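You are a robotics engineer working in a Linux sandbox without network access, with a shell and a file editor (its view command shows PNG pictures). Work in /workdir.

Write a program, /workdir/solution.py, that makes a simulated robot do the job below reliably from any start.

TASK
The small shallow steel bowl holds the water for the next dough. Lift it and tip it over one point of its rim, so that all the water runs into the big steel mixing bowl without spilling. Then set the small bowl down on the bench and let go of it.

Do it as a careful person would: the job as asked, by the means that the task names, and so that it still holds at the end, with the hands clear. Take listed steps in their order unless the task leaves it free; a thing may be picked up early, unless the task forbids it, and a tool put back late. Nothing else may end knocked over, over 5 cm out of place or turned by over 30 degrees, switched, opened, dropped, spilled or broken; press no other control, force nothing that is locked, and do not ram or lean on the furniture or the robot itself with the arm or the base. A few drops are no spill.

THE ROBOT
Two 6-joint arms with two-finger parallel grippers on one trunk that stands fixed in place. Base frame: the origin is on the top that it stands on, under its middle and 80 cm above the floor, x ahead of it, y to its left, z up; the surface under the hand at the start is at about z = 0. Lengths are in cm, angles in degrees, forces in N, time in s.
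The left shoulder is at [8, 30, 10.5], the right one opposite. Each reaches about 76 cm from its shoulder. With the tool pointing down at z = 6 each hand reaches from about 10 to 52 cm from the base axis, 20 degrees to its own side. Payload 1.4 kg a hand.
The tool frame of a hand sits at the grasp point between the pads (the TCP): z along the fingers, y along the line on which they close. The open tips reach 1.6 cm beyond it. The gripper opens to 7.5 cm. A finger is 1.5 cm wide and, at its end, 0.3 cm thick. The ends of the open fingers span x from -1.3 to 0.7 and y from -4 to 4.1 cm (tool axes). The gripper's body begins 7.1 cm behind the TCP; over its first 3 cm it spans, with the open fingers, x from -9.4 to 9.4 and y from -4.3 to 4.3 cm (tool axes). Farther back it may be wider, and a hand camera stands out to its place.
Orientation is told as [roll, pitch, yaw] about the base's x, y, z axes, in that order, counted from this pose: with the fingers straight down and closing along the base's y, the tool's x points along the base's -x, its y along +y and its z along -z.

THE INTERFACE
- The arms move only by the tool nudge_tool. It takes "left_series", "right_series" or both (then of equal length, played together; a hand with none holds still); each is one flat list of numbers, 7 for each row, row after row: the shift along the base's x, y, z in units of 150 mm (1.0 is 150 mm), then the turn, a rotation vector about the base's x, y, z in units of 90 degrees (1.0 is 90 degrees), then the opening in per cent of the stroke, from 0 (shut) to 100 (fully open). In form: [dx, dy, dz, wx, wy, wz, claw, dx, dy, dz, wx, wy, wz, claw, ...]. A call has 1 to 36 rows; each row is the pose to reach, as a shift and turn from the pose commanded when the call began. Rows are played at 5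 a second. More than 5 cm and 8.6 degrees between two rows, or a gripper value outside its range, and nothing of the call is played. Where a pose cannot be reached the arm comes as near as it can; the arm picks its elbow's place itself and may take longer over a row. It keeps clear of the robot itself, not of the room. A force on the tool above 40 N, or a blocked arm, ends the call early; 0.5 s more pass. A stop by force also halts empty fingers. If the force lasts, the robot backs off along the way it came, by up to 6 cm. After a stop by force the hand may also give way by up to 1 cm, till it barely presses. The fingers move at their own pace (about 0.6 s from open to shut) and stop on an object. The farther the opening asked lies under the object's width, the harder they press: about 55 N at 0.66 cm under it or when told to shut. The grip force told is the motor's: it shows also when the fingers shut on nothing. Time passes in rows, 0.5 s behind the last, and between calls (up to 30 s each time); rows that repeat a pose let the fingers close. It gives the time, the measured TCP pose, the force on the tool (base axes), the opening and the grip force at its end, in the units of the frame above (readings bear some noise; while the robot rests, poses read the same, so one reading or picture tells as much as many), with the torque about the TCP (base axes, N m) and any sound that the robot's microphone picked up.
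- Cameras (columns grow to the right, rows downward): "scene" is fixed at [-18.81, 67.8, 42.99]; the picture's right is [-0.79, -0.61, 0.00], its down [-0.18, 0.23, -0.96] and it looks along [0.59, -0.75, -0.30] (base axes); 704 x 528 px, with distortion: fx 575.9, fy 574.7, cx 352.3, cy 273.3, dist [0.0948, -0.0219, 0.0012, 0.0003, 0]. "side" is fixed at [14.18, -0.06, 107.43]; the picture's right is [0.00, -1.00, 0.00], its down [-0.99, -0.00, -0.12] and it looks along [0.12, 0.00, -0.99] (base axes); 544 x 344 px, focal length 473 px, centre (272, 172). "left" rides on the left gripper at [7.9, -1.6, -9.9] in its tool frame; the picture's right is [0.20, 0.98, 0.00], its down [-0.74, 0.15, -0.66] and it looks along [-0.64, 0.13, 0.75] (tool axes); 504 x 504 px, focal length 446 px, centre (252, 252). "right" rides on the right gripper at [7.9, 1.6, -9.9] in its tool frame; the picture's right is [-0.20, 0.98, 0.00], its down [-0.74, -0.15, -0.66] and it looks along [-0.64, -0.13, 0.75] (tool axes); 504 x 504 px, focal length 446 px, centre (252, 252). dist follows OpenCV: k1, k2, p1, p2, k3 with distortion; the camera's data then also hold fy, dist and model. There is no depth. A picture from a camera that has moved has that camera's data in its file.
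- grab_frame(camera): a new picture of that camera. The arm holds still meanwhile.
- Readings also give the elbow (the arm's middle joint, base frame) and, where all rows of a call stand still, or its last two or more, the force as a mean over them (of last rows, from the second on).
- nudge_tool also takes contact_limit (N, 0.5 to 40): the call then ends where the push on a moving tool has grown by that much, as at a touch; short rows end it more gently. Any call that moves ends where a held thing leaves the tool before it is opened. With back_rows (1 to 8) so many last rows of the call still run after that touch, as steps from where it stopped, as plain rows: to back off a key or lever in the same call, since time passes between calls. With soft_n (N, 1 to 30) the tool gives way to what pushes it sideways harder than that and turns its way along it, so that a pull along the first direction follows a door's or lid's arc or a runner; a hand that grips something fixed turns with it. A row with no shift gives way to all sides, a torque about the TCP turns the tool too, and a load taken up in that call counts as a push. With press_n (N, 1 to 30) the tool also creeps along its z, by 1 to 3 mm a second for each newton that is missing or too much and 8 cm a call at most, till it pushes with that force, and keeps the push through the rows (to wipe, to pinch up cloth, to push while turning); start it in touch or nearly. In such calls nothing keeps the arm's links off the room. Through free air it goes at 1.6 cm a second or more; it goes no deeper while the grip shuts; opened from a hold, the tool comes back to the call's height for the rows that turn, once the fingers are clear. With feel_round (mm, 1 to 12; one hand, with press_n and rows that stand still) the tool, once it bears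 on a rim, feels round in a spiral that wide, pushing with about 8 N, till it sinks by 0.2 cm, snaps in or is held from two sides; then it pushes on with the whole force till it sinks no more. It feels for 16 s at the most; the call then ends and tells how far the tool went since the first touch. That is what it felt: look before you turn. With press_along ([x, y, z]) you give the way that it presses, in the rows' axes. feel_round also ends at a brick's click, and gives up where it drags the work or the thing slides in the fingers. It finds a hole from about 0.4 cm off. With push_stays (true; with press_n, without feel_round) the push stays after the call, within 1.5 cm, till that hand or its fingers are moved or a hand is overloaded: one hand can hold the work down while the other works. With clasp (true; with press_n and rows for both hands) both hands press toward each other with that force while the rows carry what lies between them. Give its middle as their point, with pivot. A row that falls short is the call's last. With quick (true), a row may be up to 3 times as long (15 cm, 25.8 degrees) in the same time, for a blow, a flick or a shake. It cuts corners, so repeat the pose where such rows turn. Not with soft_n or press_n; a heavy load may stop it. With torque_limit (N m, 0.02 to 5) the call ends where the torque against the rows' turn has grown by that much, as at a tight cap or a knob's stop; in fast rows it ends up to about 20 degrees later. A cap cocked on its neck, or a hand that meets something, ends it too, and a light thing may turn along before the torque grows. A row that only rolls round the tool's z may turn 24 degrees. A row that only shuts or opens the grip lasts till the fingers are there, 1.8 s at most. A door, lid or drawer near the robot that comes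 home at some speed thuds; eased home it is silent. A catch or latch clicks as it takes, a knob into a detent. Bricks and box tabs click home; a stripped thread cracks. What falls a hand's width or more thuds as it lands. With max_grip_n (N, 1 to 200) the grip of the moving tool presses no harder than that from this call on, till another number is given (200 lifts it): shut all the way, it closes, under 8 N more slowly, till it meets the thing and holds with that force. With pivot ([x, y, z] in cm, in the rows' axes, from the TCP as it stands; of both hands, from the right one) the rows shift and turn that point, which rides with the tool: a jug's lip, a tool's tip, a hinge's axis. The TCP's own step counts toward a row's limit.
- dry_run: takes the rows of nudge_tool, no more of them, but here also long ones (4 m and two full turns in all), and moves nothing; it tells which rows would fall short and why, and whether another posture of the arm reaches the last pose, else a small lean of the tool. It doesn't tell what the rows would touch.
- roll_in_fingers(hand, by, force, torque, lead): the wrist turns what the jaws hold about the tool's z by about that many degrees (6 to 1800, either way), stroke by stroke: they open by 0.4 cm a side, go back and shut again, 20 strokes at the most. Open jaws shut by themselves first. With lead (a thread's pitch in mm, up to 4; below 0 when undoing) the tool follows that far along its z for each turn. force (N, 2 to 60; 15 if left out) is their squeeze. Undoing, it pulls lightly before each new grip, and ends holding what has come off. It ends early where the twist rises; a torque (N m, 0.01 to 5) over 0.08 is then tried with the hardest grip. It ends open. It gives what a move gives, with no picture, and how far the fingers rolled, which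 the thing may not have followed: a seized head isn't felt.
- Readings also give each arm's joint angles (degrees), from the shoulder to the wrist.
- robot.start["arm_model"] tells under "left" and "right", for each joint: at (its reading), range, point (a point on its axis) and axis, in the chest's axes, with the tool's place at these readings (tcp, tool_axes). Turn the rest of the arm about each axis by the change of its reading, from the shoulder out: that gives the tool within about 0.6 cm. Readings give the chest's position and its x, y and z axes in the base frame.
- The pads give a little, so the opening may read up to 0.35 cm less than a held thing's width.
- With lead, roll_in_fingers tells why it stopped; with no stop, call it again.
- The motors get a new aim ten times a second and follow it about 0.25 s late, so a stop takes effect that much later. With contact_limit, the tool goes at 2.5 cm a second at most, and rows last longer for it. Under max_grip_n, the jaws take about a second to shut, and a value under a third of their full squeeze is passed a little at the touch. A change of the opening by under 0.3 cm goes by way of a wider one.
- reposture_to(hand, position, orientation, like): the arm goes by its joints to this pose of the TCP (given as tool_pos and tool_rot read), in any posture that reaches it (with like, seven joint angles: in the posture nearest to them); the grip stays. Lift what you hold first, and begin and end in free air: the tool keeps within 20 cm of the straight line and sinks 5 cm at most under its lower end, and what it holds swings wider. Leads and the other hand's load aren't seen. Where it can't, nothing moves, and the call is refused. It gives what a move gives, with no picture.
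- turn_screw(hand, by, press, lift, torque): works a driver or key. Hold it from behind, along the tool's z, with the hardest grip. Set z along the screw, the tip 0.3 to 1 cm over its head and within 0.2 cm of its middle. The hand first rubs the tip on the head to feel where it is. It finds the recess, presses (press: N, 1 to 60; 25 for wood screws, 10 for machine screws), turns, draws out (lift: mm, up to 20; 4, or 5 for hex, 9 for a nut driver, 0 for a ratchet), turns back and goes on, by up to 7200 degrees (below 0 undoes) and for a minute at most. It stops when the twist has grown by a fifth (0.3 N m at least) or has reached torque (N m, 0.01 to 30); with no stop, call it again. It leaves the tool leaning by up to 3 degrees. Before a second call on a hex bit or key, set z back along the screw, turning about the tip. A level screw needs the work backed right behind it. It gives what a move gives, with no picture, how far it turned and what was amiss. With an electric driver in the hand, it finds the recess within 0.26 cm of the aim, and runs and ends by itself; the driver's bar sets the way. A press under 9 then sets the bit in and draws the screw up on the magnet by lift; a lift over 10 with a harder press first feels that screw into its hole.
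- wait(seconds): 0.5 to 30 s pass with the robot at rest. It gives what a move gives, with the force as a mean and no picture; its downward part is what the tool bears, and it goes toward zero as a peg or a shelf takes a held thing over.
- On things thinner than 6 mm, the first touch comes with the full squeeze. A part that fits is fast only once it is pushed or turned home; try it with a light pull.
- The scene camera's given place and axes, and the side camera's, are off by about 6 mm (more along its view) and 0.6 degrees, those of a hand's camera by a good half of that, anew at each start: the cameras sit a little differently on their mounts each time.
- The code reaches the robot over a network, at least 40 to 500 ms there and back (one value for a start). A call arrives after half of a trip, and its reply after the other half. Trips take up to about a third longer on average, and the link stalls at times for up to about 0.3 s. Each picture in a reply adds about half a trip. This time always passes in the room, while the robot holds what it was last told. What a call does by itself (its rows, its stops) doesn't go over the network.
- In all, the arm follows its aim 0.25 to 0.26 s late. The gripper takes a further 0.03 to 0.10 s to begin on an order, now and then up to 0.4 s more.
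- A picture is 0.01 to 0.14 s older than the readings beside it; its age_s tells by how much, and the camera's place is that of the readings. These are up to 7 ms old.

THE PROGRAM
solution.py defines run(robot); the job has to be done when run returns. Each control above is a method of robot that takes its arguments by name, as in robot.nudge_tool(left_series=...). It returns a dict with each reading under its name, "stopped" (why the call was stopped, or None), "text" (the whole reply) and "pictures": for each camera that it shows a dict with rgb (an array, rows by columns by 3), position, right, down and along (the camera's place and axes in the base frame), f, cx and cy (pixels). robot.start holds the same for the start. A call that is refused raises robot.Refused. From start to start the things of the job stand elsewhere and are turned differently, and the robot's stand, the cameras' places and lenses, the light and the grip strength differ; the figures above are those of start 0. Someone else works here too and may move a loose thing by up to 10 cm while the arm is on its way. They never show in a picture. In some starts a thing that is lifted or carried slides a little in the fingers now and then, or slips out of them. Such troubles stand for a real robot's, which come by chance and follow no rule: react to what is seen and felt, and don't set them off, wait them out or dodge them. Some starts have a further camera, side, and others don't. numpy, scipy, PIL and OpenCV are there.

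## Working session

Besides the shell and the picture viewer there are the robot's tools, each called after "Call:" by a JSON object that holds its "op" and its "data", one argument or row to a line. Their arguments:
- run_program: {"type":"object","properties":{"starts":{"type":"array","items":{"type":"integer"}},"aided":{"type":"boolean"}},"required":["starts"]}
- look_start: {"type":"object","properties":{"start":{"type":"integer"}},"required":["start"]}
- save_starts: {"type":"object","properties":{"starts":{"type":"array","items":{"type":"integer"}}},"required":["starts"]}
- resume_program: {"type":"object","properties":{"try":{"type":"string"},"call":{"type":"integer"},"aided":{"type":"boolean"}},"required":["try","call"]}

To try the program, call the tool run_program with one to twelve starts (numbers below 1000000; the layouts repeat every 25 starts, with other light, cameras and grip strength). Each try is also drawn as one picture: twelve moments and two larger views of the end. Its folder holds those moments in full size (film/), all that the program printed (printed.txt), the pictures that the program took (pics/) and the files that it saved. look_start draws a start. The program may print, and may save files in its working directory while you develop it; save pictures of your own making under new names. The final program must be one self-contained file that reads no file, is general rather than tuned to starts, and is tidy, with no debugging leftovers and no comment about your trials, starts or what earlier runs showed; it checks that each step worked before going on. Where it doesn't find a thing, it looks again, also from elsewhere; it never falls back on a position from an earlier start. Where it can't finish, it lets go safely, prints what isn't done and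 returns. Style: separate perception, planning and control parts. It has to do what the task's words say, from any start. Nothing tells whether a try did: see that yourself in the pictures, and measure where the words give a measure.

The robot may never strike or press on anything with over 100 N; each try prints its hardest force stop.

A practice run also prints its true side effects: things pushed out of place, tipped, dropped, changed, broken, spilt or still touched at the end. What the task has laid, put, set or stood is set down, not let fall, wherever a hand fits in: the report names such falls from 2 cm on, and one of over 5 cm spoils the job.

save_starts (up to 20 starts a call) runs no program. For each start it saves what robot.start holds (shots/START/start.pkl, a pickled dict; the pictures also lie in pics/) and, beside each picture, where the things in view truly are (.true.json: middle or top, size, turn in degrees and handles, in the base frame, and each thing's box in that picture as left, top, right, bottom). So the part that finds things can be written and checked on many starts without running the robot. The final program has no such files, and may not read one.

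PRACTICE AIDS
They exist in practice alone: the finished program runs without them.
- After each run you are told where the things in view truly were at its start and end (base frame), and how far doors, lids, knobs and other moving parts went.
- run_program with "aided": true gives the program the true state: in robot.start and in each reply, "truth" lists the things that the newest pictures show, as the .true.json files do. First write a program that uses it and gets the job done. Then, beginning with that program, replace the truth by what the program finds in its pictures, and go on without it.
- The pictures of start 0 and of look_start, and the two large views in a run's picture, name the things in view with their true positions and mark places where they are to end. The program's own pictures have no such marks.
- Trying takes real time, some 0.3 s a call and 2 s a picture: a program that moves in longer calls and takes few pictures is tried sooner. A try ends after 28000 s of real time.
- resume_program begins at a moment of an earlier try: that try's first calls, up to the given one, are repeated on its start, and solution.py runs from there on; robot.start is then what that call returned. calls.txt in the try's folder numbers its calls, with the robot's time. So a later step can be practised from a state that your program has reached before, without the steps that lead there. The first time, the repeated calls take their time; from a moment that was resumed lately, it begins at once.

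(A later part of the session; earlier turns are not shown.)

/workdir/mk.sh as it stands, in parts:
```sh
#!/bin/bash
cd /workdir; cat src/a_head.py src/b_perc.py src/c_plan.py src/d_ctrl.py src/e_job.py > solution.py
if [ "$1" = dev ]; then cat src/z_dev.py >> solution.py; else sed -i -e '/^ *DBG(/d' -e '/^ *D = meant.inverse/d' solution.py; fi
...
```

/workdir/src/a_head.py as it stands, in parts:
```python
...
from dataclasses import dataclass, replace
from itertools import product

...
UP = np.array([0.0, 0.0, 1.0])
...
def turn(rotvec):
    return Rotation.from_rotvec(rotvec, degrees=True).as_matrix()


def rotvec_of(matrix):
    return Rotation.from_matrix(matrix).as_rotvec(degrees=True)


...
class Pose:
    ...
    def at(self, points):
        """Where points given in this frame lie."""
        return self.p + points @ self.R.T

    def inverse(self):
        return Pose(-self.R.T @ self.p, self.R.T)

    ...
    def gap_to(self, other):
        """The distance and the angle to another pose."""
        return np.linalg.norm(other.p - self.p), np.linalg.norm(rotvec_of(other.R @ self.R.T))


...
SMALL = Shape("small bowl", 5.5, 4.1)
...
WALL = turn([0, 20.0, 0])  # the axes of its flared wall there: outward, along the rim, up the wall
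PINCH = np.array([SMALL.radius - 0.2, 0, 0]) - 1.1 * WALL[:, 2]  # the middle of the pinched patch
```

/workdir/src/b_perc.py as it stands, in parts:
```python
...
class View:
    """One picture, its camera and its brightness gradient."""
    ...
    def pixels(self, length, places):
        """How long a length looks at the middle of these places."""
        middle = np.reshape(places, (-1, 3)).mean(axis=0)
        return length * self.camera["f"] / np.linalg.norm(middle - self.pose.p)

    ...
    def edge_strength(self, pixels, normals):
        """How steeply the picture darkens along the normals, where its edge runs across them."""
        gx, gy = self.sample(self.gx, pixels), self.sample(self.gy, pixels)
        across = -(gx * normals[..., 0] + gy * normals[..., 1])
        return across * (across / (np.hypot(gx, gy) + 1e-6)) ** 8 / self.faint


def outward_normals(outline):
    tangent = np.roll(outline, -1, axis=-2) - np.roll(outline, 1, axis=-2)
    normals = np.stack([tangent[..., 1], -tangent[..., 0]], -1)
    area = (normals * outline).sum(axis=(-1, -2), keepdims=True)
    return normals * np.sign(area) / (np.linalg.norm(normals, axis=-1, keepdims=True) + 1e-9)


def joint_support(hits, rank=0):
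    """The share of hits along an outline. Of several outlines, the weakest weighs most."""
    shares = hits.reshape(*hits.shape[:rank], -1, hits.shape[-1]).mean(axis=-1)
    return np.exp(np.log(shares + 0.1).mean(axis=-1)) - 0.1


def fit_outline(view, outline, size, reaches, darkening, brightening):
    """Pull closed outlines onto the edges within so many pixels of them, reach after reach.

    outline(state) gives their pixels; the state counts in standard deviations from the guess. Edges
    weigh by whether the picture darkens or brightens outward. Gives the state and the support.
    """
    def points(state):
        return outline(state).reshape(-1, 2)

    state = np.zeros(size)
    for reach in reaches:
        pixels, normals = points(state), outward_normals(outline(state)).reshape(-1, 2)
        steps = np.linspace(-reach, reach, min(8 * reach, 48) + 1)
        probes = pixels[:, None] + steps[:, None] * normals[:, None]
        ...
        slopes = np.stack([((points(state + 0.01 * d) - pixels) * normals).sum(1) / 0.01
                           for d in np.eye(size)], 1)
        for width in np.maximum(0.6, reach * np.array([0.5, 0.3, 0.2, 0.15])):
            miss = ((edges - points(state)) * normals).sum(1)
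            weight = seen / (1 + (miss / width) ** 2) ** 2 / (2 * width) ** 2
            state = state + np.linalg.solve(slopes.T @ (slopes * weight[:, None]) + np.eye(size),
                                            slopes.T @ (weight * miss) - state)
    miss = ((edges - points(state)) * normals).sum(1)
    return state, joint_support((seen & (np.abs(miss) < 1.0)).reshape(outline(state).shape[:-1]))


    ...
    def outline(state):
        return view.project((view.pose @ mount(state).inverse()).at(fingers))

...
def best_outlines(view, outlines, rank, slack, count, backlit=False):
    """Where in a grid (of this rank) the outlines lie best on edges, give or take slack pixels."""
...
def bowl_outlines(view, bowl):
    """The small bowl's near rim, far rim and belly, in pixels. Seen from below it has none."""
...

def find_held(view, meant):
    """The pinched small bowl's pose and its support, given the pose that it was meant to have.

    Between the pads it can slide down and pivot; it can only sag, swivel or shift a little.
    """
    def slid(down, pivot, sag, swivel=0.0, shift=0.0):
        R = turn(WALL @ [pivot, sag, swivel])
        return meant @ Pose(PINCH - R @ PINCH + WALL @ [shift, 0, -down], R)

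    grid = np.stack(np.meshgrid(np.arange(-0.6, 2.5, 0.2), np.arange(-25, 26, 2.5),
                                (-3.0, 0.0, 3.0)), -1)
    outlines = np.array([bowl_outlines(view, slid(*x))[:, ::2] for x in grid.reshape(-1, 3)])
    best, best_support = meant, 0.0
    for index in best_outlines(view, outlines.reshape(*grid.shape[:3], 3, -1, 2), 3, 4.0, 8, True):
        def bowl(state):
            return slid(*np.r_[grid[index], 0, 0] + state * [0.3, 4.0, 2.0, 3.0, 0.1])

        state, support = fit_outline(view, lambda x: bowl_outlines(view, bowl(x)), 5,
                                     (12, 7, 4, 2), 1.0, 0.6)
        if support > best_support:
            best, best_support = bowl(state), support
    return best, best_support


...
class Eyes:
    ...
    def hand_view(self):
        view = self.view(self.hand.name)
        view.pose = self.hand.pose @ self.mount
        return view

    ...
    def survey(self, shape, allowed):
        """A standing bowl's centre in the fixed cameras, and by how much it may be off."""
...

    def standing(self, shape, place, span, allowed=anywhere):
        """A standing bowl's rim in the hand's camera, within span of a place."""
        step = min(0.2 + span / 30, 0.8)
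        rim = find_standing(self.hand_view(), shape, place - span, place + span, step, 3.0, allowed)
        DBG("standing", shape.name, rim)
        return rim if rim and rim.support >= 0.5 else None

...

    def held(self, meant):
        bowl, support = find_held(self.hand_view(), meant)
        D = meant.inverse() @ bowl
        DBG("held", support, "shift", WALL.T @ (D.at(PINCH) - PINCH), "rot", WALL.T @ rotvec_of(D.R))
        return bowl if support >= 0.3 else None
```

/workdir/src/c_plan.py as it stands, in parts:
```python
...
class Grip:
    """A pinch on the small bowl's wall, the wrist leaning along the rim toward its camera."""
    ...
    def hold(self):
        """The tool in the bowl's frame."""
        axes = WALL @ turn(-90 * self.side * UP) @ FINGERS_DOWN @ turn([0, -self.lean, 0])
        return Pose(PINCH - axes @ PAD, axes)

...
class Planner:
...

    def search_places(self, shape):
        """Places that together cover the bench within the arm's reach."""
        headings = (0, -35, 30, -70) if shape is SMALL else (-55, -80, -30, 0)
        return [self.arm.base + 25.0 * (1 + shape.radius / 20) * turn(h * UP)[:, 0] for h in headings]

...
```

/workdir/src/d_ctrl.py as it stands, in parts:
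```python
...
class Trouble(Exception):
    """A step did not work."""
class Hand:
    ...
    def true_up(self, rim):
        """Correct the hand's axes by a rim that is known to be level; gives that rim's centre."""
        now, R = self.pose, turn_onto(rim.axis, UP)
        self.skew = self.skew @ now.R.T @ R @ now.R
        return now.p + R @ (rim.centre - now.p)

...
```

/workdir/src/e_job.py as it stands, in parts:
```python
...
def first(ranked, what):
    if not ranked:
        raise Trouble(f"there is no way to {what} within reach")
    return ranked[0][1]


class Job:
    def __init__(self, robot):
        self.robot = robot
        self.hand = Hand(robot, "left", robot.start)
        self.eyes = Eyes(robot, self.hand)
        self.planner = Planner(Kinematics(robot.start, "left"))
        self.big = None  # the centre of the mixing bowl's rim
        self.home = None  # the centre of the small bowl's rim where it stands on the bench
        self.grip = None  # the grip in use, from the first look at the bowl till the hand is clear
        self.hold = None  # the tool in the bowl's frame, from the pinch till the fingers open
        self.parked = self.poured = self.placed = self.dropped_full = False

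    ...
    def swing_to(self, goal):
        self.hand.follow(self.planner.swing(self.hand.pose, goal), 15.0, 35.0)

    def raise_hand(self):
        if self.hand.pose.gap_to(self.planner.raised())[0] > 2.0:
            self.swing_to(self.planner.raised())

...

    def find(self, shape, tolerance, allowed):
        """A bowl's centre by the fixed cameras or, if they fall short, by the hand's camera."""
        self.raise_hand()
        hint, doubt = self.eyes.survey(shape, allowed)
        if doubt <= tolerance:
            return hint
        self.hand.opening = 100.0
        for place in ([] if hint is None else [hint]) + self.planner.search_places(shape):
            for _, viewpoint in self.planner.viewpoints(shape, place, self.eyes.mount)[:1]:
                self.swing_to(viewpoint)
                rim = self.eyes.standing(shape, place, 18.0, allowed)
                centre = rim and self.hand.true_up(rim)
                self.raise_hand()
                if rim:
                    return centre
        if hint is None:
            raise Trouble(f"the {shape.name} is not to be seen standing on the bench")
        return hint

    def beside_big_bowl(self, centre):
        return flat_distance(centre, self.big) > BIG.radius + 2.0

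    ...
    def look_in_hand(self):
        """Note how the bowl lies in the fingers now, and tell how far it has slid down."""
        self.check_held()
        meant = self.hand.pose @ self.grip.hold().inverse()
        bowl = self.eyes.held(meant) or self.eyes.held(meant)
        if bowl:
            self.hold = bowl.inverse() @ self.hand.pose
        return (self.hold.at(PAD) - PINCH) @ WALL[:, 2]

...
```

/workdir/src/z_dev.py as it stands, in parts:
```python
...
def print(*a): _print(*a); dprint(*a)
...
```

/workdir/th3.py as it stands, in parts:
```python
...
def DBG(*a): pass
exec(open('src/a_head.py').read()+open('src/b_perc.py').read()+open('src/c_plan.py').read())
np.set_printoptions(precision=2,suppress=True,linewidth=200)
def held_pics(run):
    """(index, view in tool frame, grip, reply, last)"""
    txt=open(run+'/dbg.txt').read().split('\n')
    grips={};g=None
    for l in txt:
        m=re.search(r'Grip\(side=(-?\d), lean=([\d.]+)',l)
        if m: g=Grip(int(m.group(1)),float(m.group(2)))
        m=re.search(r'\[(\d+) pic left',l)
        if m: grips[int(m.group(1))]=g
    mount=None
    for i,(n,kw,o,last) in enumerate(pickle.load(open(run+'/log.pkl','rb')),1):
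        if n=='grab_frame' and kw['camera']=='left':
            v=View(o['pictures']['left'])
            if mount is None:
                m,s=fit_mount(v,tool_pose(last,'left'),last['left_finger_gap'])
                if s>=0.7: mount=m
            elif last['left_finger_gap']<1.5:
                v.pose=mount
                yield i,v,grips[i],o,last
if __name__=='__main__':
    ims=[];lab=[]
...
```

View /workdir/v/a.png

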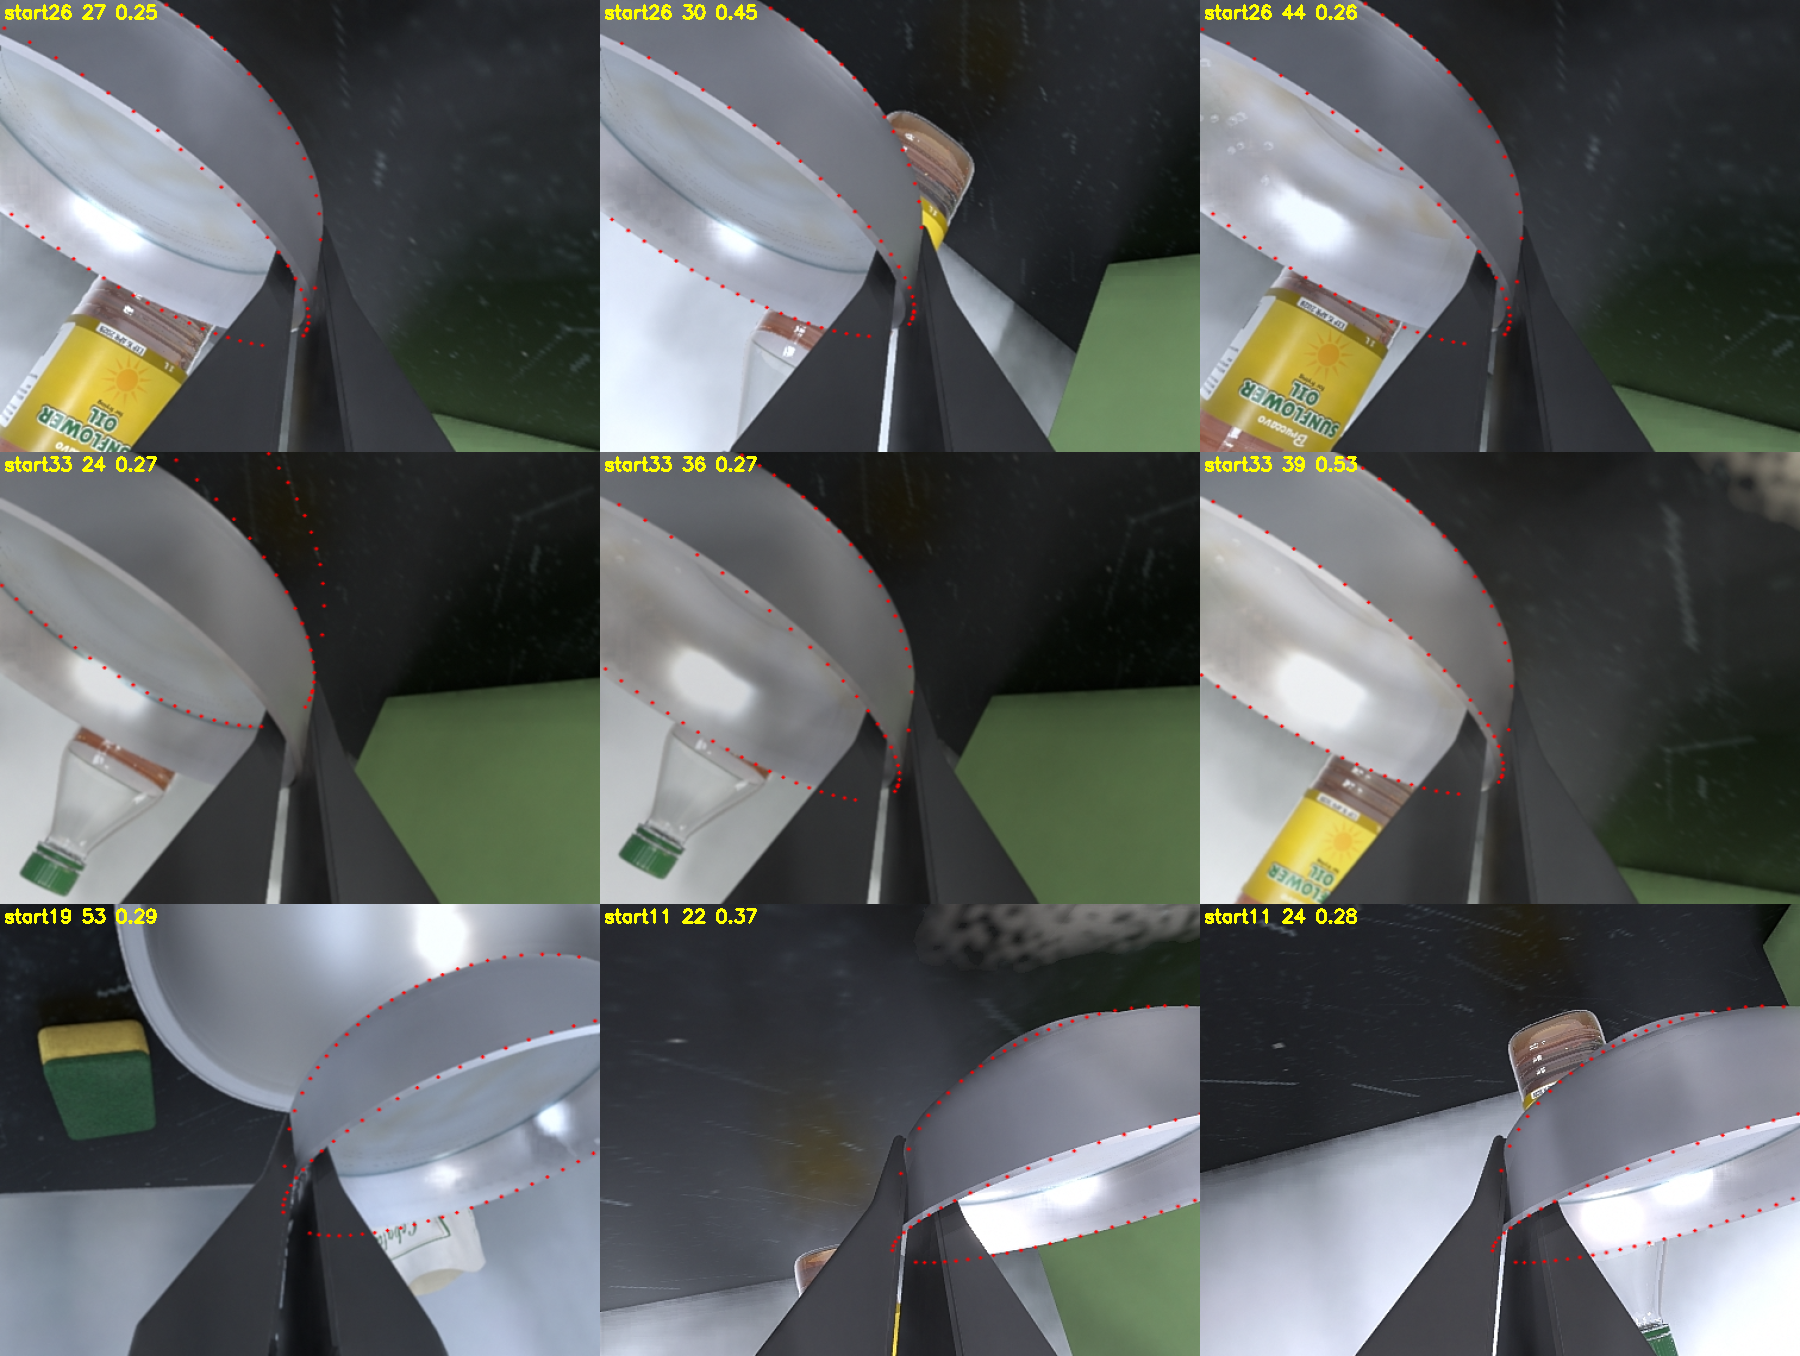

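```bash
cd /workdir; python3 - <<'E'
s=open('th3.py').read()
s=s.replace("open(run+'/dbg.txt')","open(run+('/dbg.txt' if __import__('os').path.exists(run+'/dbg.txt') else '/printed.txt'))")
open('th3.py','w').write(s)
E
cat > th5.py <<'E'
from th3 import *
import os
from multiprocessing import Pool
def load():
    if os.path.exists('held.pkl'): return pickle.load(open('held.pkl','rb'))
    out=[]
    for run in sorted(glob.glob('runs/01[12]*')+glob.glob('runs/009*')):
        for i,v,g,o,last in held_pics(run):
            if last['left_finger_gap']>0.08: out.append((run[5:],i,v.camera,(v.pose.p,v.pose.R),(g.side,g.lean)))
    pickle.dump(out,open('held.pkl','wb'));return out
def fit2(view,outline,size,reaches,dk,br):
    state,sup=fit_outline(view,outline,size,reaches,dk,br)
    # supports at several tolerances, per outline
    px=outline(state);nr=outward_normals(px);res=[]
    for tol in (1,2,3):
        st=np.linspace(-tol-1,tol+1,8*(tol+1)+1)
        pr=px[:,:,None]+st[:,None]*nr[:,:,None]
        s=view.edge_strength(pr,nr[:,:,None]);s=np.maximum(dk*s,-br*s)
        b=s.argmax(-1);hit=(s.max(-1)>1)&(np.abs(st[b])<=tol)
        res.append((joint_support(hit),hit.mean(-1)))
    return state,sup,res
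def one(c):
    run,i,cam,pose,g=c
    view=View(cam);view.pose=Pose(*pose);meant=Grip(*g).hold().inverse()
    def slid(down, pivot, sag, swivel=0.0, shift=0.0):
        R = turn(WALL @ [pivot, sag, swivel])
        return meant @ Pose(PINCH - R @ PINCH + WALL @ [shift, 0, -down], R)
    grid = np.stack(np.meshgrid(np.arange(-0.6, 2.5, 0.2), np.arange(-25, 26, 2.5),(-3.0, 0.0, 3.0)), -1)
    outlines = np.array([bowl_outlines(view, slid(*x))[:, ::2] for x in grid.reshape(-1, 3)])
    out=[]
    for index in best_outlines(view, outlines.reshape(*grid.shape[:3], 3, -1, 2), 3, 4.0, 8, True):
        par=lambda s:np.r_[grid[index], 0, 0] + s * [0.3, 4.0, 2.0, 3.0, 0.1]
        st,sup,res=fit2(view,lambda s:bowl_outlines(view,slid(*par(s))),5,(12,7,4,2),1.0,0.6)
        out.append((par(st),sup,res))
    return run,i,g,out
if __name__=='__main__':
    C=load();print(len(C),os.cpu_count())
    R=Pool(4).map(one,C);pickle.dump(R,open('held_res.pkl','wb'))
E
OMP_NUM_THREADS=1 python3 th5.py; python3 - <<'E'
import pickle,numpy as np
np.set_printoptions(precision=2,suppress=True,linewidth=200)
R=pickle.load(open('/workdir/held_res.pkl','rb'))
for k in range(-1,3):
    good=[];bad=[]
    for run,i,g,out in R:
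        sc=[o[1] if k<0 else o[2][k][0] for o in out];b=int(np.argmax(sc))
        good.append(sc[b]);w=[s for s,o in zip(sc,out) if abs(o[0][0]-out[b][0][0])>0.7 or abs(o[0][1]-out[b][0][1])>7]
        bad.append(max(w,default=0))
    good,bad=np.array(good),np.array(bad)
    print(k,'best pct',np.percentile(good,[0,2,10,50]),'wrong',np.percentile(bad,[50,90,98,100]),'margin',np.sort(good-bad)[:8])
for side in (1,-1):
    print(side,[np.mean([max(out,key=lambda o:o[1])[2][k][1] for run,i,g,out in R if g[0]==side],0) for k in range(3)])
E
```

```text
201 2
-1 best pct [0.25 0.27 0.33 0.46] wrong [0.22 0.27 0.31 0.35] margin [0.01 0.01 0.02 0.03 0.04 0.04 0.04 0.04]
0 best pct [0.2  0.23 0.3  0.43] wrong [0.19 0.24 0.27 0.31] margin [0.   0.01 0.01 0.02 0.02 0.03 0.03 0.03]
1 best pct [0.29 0.32 0.39 0.5 ] wrong [0.24 0.3  0.34 0.37] margin [0.01 0.01 0.03 0.03 0.05 0.07 0.07 0.08]
2 best pct [0.37 0.41 0.44 0.53] wrong [0.28 0.35 0.39 0.43] margin [0.05 0.06 0.07 0.07 0.08 0.08 0.09 0.1 ]
1 [array([0.49, 0.37, 0.32]), array([0.55, 0.41, 0.42]), array([0.56, 0.43, 0.5 ])]
-1 [array([0.49, 0.43, 0.39]), array([0.51, 0.46, 0.55]), array([0.49, 0.47, 0.66])]
```

```bash
cd /workdir; python3 - <<'E'
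import pickle,numpy as np
np.set_printoptions(precision=2,suppress=True,linewidth=200)
R=pickle.load(open('/workdir/held_res.pkl','rb'))
rows=[];W=[]
for run,i,g,out in R:
    sc=[o[2][2][0] for o in out];b=int(np.argmax(sc))
    w=[(s,o) for s,o in zip(sc,out) if abs(o[0][0]-out[b][0][0])>0.7 or abs(o[0][1]-out[b][0][1])>7]
    if w:
        s,o=max(w,key=lambda x:x[0]);rows.append((sc[b]-s,run,i,sc[b],out[b][0][:3],out[b][2][2][1],s,o[0][:3],o[2][2][1]));W.append(o[0][:2]-out[b][0][:2])
for r in sorted(rows,key=lambda r:r[0])[:14]: print('%.2f'%r[0],r[1],r[2],'%.2f'%r[3],r[4],r[5],'| %.2f'%r[6],r[7],r[8])
print(np.histogram(np.array(W)[:,0],np.arange(-2,3,0.4)))
E
```

```text
0.05 012_start19 56 0.43 [ 0.24  4.39 -1.16] [0.47 0.27 0.62] | 0.38 [  0.4 -15.   -3. ] [0.23 0.27 0.8 ]
0.06 011_start11 20 0.41 [ 0.18 -0.75  2.87] [0.43 0.38 0.42] | 0.35 [2.56 3.41 1.26] [0.43 0.58 0.15]
0.07 012_start19 53 0.44 [ 0.27  4.24 -1.07] [0.48 0.28 0.62] | 0.38 [  0.4 -15.   -3. ] [0.22 0.28 0.8 ]
0.07 012_start11 25 0.45 [-0.25 -0.11  0.56] [0.55 0.38 0.42] | 0.38 [2.28 3.68 0.05] [0.45 0.6  0.18]
0.08 011_start24 22 0.47 [0.39 4.01 2.66] [0.37 0.43 0.65] | 0.39 [  0.49 -14.27   2.49] [0.18 0.37 0.8 ]
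0.08 012_start11 24 0.45 [-0.24 -0.1   0.6 ] [0.55 0.38 0.42] | 0.36 [2.3  4.08 0.14] [0.47 0.6  0.15]
0.09 012_start19 54 0.43 [ 0.26  4.39 -1.12] [0.45 0.28 0.62] | 0.35 [  0.4 -15.   -3. ] [0.17 0.27 0.82]
0.10 012_start33 36 0.37 [-0.31  0.19 -2.2 ] [0.4  0.25 0.48] | 0.27 [  1.32 -11.13   3.28] [0.45 0.27 0.15]
0.10 009_start1 17 0.53 [ 0.1  -0.12  1.15] [0.57 0.47 0.57] | 0.43 [  0.7  -11.24  -4.48] [0.45 0.47 0.38]
0.11 012_start11 22 0.48 [-0.24 -0.33  1.  ] [0.5  0.45 0.5 ] | 0.38 [ 2.28  4.43 -0.  ] [0.42 0.6  0.2 ]
0.11 011_start11 30 0.44 [ 0.2  -0.79  3.04] [0.4  0.47 0.45] | 0.33 [ 0.4  -9.56  3.67] [0.25 0.18 0.7 ]
0.12 012_start33 37 0.40 [-0.31  0.16 -2.24] [0.4  0.28 0.53] | 0.28 [  1.3  -11.19   3.12] [0.47 0.28 0.15]
0.12 012_start33 24 0.45 [-0.31  0.12 -1.32] [0.45 0.37 0.55] | 0.33 [ 1.98 -0.19 -1.71] [0.43 0.58 0.12]
0.13 011_start23 19 0.52 [ 0.13 -0.24  3.05] [0.48 0.43 0.68] | 0.39 [  0.7  -10.54  -3.91] [0.47 0.35 0.37]
(array([ 1,  0,  0, 10, 20, 25, 31, 19, 24, 19, 23, 29]), array([-2. , -1.6, -1.2, -0.8, -0.4, -0. ,  0.4,  0.8,  1.2,  1.6,  2. ,  2.4,  2.8]))
```

```bash
cd /workdir; python3 - <<'E'
def sub(f,a,b):
    s=open(f).read(); assert a in s,(f,a); open(f,'w').write(s.replace(a,b))
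f='src/b_perc.py'
sub(f,'def fit_outline(view, outline, size, reaches, darkening, brightening):','def fit_outline(view, outline, size, reaches, darkening, brightening, slack=1.0):')
sub(f,'''    weigh by whether the picture darkens or brightens outward. Gives the state and the support.
''','''    weigh by whether the picture darkens or brightens outward. Gives the state and the support,
    which counts the edges within slack pixels.
''')
sub(f,'''    return state, joint_support((seen & (np.abs(miss) < 1.0)).reshape(outline(state).shape[:-1]))''',
'''    return state, joint_support((seen & (np.abs(miss) < slack)).reshape(outline(state).shape[:-1]))''')
s=open(f).read()
a=s.index('def find_held(');b=s.index('BENCH = ')
s=s[:a]+'''def find_held(view, meant, last):
    """The pinched small bowl's pose and its support, given its intended and its last known pose.

    Between the pads it can slide down and pivot; it can only sag, swivel or shift a little.
    """
    def slid(down, pivot, sag, swivel=0.0, shift=0.0):
        R = turn(WALL @ [pivot, sag, swivel])
        return meant @ Pose(PINCH - R @ PINCH + WALL @ [shift, 0, -down], R)

    grid = np.stack(np.meshgrid(np.arange(-0.6, 2.1, 0.2), np.arange(-25, 26, 2.5),
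                                (-3.0, 0.0, 3.0)), -1)
    outlines = np.array([bowl_outlines(view, slid(*x))[:, ::2] for x in grid.reshape(-1, 3)])
    peaks = best_outlines(view, outlines.reshape(*grid.shape[:3], 3, -1, 2), 3, 4.0, 8, True)
    best, best_support = last, 0.0
    for guess in [grid[index] for index in peaks] + [np.zeros(3)]:
        def bowl(state):
            return slid(*np.r_[guess, 0, 0] + state * [0.3, 4.0, 2.0, 3.0, 0.1])

        state, support = fit_outline(view, lambda x: bowl_outlines(view, bowl(x)), 5,
                                     (12, 7, 4, 4), 1.0, 0.6, 3.0)
        support -= np.dot([0.03, 0.004], last.gap_to(bowl(state)))  # large changes are less likely
        if support > best_support:
            best, best_support = bowl(state), support
    return best, best_support


'''+s[b:]
open(f,'w').write(s)
sub(f,'''    def held(self, meant):
        bowl, support = find_held(self.hand_view(), meant)''','''    def held(self, meant, last):
        bowl, support = find_held(self.hand_view(), meant, last)''')
sub(f,'return bowl if support >= 0.3 else None','return bowl if support >= 0.33 else None')
sub(f,'''    def standing(self, shape, place, span, allowed=anywhere):''','''    def standing(self, shape, place, span, allowed=anywhere, least=0.5):''')
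sub(f,'return rim if rim and rim.support >= 0.5 else None','return rim if rim and rim.support >= least else None')
J='src/e_job.py'
sub(J,'bowl = self.eyes.held(meant) or self.eyes.held(meant)','bowl = self.eyes.held(meant, self.bowl) or self.eyes.held(meant, self.bowl)')
s=open(J).read()
a=s.index('    def find(self');b=s.index('    def beside_big_bowl')
s=s[:a]+'''    def look_down_at(self, shape, place, allowed):
        """A bowl's centre near a place, or None. A rim that shows in part gets a second look."""
        for _ in range(2):
            viewpoints = self.planner.viewpoints(shape, place, self.eyes.mount)
            if not viewpoints:
                break
            self.raise_hand()
            self.swing_to(first(viewpoints, "look down"))
            rim = self.eyes.standing(shape, place, 18.0, allowed, least=0.3)
            if rim is None:
                break
            if rim.support >= 0.6:
                return self.hand.true_up(rim)
            place = rim.centre
        return None

    def find(self, shape, tolerance, allowed):
        """A bowl's centre by the fixed cameras or, if they fall short, by the hand's camera."""
        self.raise_hand()
        hint, doubt = self.eyes.survey(shape, allowed)
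        if doubt <= tolerance:
            return hint
        self.hand.opening = 100.0
        places = [] if hint is None else [hint]
        for place in places + self.planner.search_places(shape, next(self.search_turns)):
            centre = self.look_down_at(shape, place, allowed)
            if centre is not None:
                break
        else:
            centre = hint
        self.raise_hand()
        if centre is None:
            raise Trouble(f"the {shape.name} is not to be seen standing on the bench")
        return centre

'''+s[b:]
open(J,'w').write(s)
sub(J,'''        self.big = None  # the centre''','''        self.search_turns = cycle((0.0, -12.0, 12.0))  # each search looks from other places
        self.big = None  # the centre''')
sub('src/a_head.py','import product','import cycle, product')
sub('src/c_plan.py','''    def search_places(self, shape):
        """Places that together cover the bench within the arm's reach."""
        headings = (0, -35, 30, -70) if shape is SMALL else (-55, -80, -30, 0)
        return [self.arm.base + 25.0 * (1 + shape.radius / 20) * turn(h * UP)[:, 0] for h in headings]''',
'''    def search_places(self, shape, aside):
        """Places that together cover the bench within reach, turned so many degrees aside."""
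        headings = (-10, -40, 20, -70) if shape is SMALL else (-55, -75, -35, -10)
        reach = 18.0 + 2.0 * shape.radius
        return [self.arm.base + reach * turn((heading + aside) * UP)[:, 0] for heading in headings]''')
E
cat > th6.py <<'E'
from th5 import *
def run1(cs):
    out=[];last=None;prev=None
    for run,i,cam,pose,g in cs:
        view=View(cam);view.pose=Pose(*pose);meant=Grip(*g).hold().inverse()
        if last is None or i-prev>10: last=meant
        t=time.time();b,s=find_held(view,meant,last);t=time.time()-t;prev=i
        D=meant.inverse()@b
        out.append('%d:%.2f(%.1f,%.0f,%.0f)'%(i,s,-(WALL.T@(D.at(PINCH)-PINCH))[2],*(WALL.T@rotvec_of(D.R))[:2]))
        if s>=0.33: last=b
    return run+' '+' '.join(out)+' %.1fs'%t
if __name__=='__main__':
    C=load();runs=sorted({c[0] for c in C})
    print('\n'.join(Pool(2).map(run1,[[c for c in C if c[0]==r] for r in runs])))
E
OMP_NUM_THREADS=1 python3 th6.py
```

```text
009_start1 15:0.60(0.2,-0,3) 17:0.55(0.1,-0,1) 20:0.60(0.0,-0,1) 24:0.60(0.2,-1,3) 26:0.57(0.0,-0,1) 30:0.60(0.2,-0,3) 0.4s
009_start10 15:0.63(0.2,-1,1) 17:0.48(0.5,1,1) 20:0.58(1.4,3,0) 24:0.64(1.4,3,1) 26:0.61(1.4,3,1) 30:0.69(1.4,3,1) 0.4s
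009_start19 18:0.58(0.0,-1,2) 20:0.56(0.2,-1,3) 23:0.48(-0.0,-1,1) 27:0.50(0.1,1,3) 29:0.47(-0.0,1,2) 0.4s
009_start2 15:0.62(0.3,-1,1) 17:0.56(0.3,-1,1) 20:0.56(0.3,-1,1) 24:0.58(0.3,-1,1) 26:0.56(0.2,-1,-0) 30:0.60(0.3,-1,1) 0.4s
009_start3 15:0.58(0.2,-1,1) 17:0.57(0.8,0,1) 20:0.49(0.8,0,1) 24:0.56(1.3,-2,2) 26:0.50(1.8,-3,-0) 0.4s
009_start5 17:0.59(0.1,-1,1) 19:0.60(0.1,-0,1) 22:0.53(0.1,-1,1) 26:0.53(0.2,-0,1) 28:0.53(0.1,-0,1) 32:0.59(0.1,-0,1) 0.4s
009_start6 17:0.62(0.1,-0,3) 19:0.60(0.2,-0,3) 22:0.59(0.1,0,2) 26:0.58(0.2,-1,4) 28:0.56(0.1,0,3) 32:0.62(0.1,-0,4) 0.4s
009_start8 17:0.60(0.2,2,0) 19:0.51(0.1,2,0) 22:0.54(0.2,2,1) 26:0.52(0.2,2,1) 28:0.52(0.2,1,1) 32:0.61(0.2,2,0) 0.4s
011_start11 18:0.54(0.1,-1,3) 20:0.48(0.2,-1,3) 23:0.43(-0.2,2,-0) 27:0.49(0.1,-0,3) 30:0.49(0.2,-1,3) 0.4s
011_start13 16:0.63(0.4,-4,1) 18:0.55(0.5,-4,1) 21:0.59(0.4,-3,-0) 25:0.55(0.4,-4,0) 28:0.55(0.9,1,2) 30:0.62(0.7,1,1) 0.4s
011_start14 18:0.62(-0.0,-1,1) 20:0.61(0.9,0,0) 23:0.57(0.9,0,0) 27:0.62(1.0,1,1) 30:0.66(1.4,3,1) 32:0.68(1.3,3,1) 0.4s
011_start15 21:0.54(0.1,2,1) 23:0.46(0.1,2,1) 26:0.44(0.2,2,1) 30:0.48(0.1,2,1) 0.5s
011_start17 20:0.54(0.1,-1,1) 22:0.51(0.1,-2,1) 25:0.43(0.1,2,-0) 29:0.50(0.9,1,1) 32:0.56(1.2,-1,1) 34:0.59(1.2,-1,1) 0.4s
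011_start18 16:0.56(0.1,-1,1) 18:0.52(0.1,-1,1) 21:0.53(0.1,-1,0) 25:0.49(0.2,-1,1) 28:0.50(0.1,-1,1) 30:0.54(0.1,-1,1) 0.4s
011_start19 19:0.55(-0.1,1,2) 21:0.54(0.4,4,3) 24:0.49(0.5,4,3) 28:0.49(0.4,4,3) 31:0.59(0.5,4,3) 0.5s
011_start20 18:0.58(0.0,2,2) 20:0.55(0.0,2,1) 23:0.56(0.0,2,1) 27:0.56(0.0,2,2) 30:0.54(-0.0,-1,1) 32:0.57(-0.1,-1,2) 0.4s
011_start21 18:0.55(-0.1,-1,-1) 20:0.52(0.1,-1,0) 23:0.47(0.2,-0,1) 27:0.56(0.1,-0,1) 30:0.50(0.2,-0,1) 32:0.57(0.2,0,1) 0.4s
011_start22 16:0.48(0.1,-1,0) 18:0.53(0.5,0,1) 21:0.50(1.0,2,1) 25:0.53(1.0,2,1) 28:0.59(1.0,2,1) 30:0.60(1.4,2,1) 0.4s
011_start23 17:0.56(0.2,-0,3) 19:0.55(0.1,-0,3) 22:0.53(0.1,0,3) 26:0.53(0.1,-0,4) 29:0.50(0.0,0,2) 31:0.56(0.2,-0,4) 0.4s
011_start24 17:0.55(0.3,3,2) 19:0.54(0.3,3,2) 22:0.47(0.4,4,3) 26:0.49(0.1,3,2) 29:0.52(0.4,3,3) 31:0.57(0.4,3,3) 0.4s
012_start11 22:0.47(-0.1,-1,2) 24:0.45(-0.2,-0,1) 25:0.45(-0.2,-0,1) 28:0.48(-0.2,1,1) 30:0.46(-0.2,1,1) 33:0.52(-0.2,-0,2) 36:0.51(-0.1,2,3) 38:0.56(-0.1,3,3) 0.4s
012_start19 23:0.59(0.7,2,1) 25:0.62(1.3,2,1) 27:0.64(1.2,2,1) 48:0.53(-0.1,-1,1) 50:0.56(0.3,2,2) 53:0.43(0.3,4,-1) 54:0.45(0.3,4,-1) 56:0.44(0.3,4,-1) 59:0.53(0.8,1,1) 62:0.63(1.3,1,1) 64:0.64(1.2,1,1) 0.4s
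012_start25 19:0.58(-0.1,-1,2) 21:0.55(-0.1,-1,2) 24:0.52(-0.1,-0,1) 26:0.54(-0.1,-0,1) 29:0.49(0.0,-0,2) 32:0.55(-0.0,-0,2) 34:0.57(-0.1,-1,2) 0.4s
012_start26 27:0.54(-0.1,1,1) 28:0.55(-0.1,1,1) 30:0.52(-0.1,1,1) 33:0.54(-0.1,1,1) 35:0.53(-0.1,1,1) 38:0.53(-0.1,1,1) 41:0.51(-0.1,1,1) 42:0.51(-0.1,1,1) 44:0.56(-0.1,1,1) 45:0.56(-0.1,1,1) 0.4s
012_start27 27:0.53(-0.1,-1,-0) 29:0.50(-0.1,-1,-0) 32:0.51(-0.1,-1,-0) 34:0.55(-0.2,-1,-1) 37:0.56(-0.0,-1,0) 40:0.47(-0.1,-1,-0) 42:0.50(-0.1,-1,-0) 0.4s
012_start28 24:0.56(-0.1,-1,2) 26:0.52(-0.1,-3,2) 29:0.47(-0.1,-1,2) 31:0.50(-0.1,-1,2) 34:0.56(-0.1,-1,2) 37:0.50(-0.1,-1,2) 39:0.58(-0.1,-1,2) 0.4s
012_start29 24:0.55(-0.0,-1,1) 26:0.55(-0.0,-1,1) 29:0.55(-0.0,-1,1) 31:0.55(-0.0,-2,1) 34:0.54(0.1,-1,1) 37:0.50(0.0,-2,1) 39:0.56(-0.0,-1,1) 0.4s
012_start30 21:0.58(-0.2,-1,1) 23:0.57(-0.2,-2,1) 26:0.51(-0.2,-1,-0) 28:0.52(-0.2,-1,-0) 31:0.52(-0.1,-1,1) 34:0.48(-0.3,-2,-1) 36:0.54(-0.1,-1,1) 0.4s
012_start31 35:0.61(-0.1,-1,1) 37:0.57(-0.1,-1,1) 40:0.54(-0.1,-1,0) 42:0.55(-0.1,-1,0) 45:0.60(-0.1,-1,1) 48:0.55(-0.1,-1,1) 50:0.60(-0.1,-0,1) 0.4s
012_start32 22:0.51(-0.1,-2,-0) 24:0.47(-0.1,-2,-0) 27:0.48(0.1,2,1) 29:0.51(0.1,2,1) 32:0.54(0.1,2,2) 35:0.48(0.1,5,2) 37:0.47(0.1,7,1) 0.4s
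012_start33 22:0.58(-0.1,0,0) 24:0.50(-0.1,0,0) 25:0.51(-0.1,0,0) 28:0.45(-0.1,-0,0) 30:0.47(-0.1,-0,0) 33:0.56(-0.1,-0,-0) 36:0.52(-0.1,0,0) 37:0.52(-0.1,0,0) 39:0.60(-0.1,0,0) 0.4s
```

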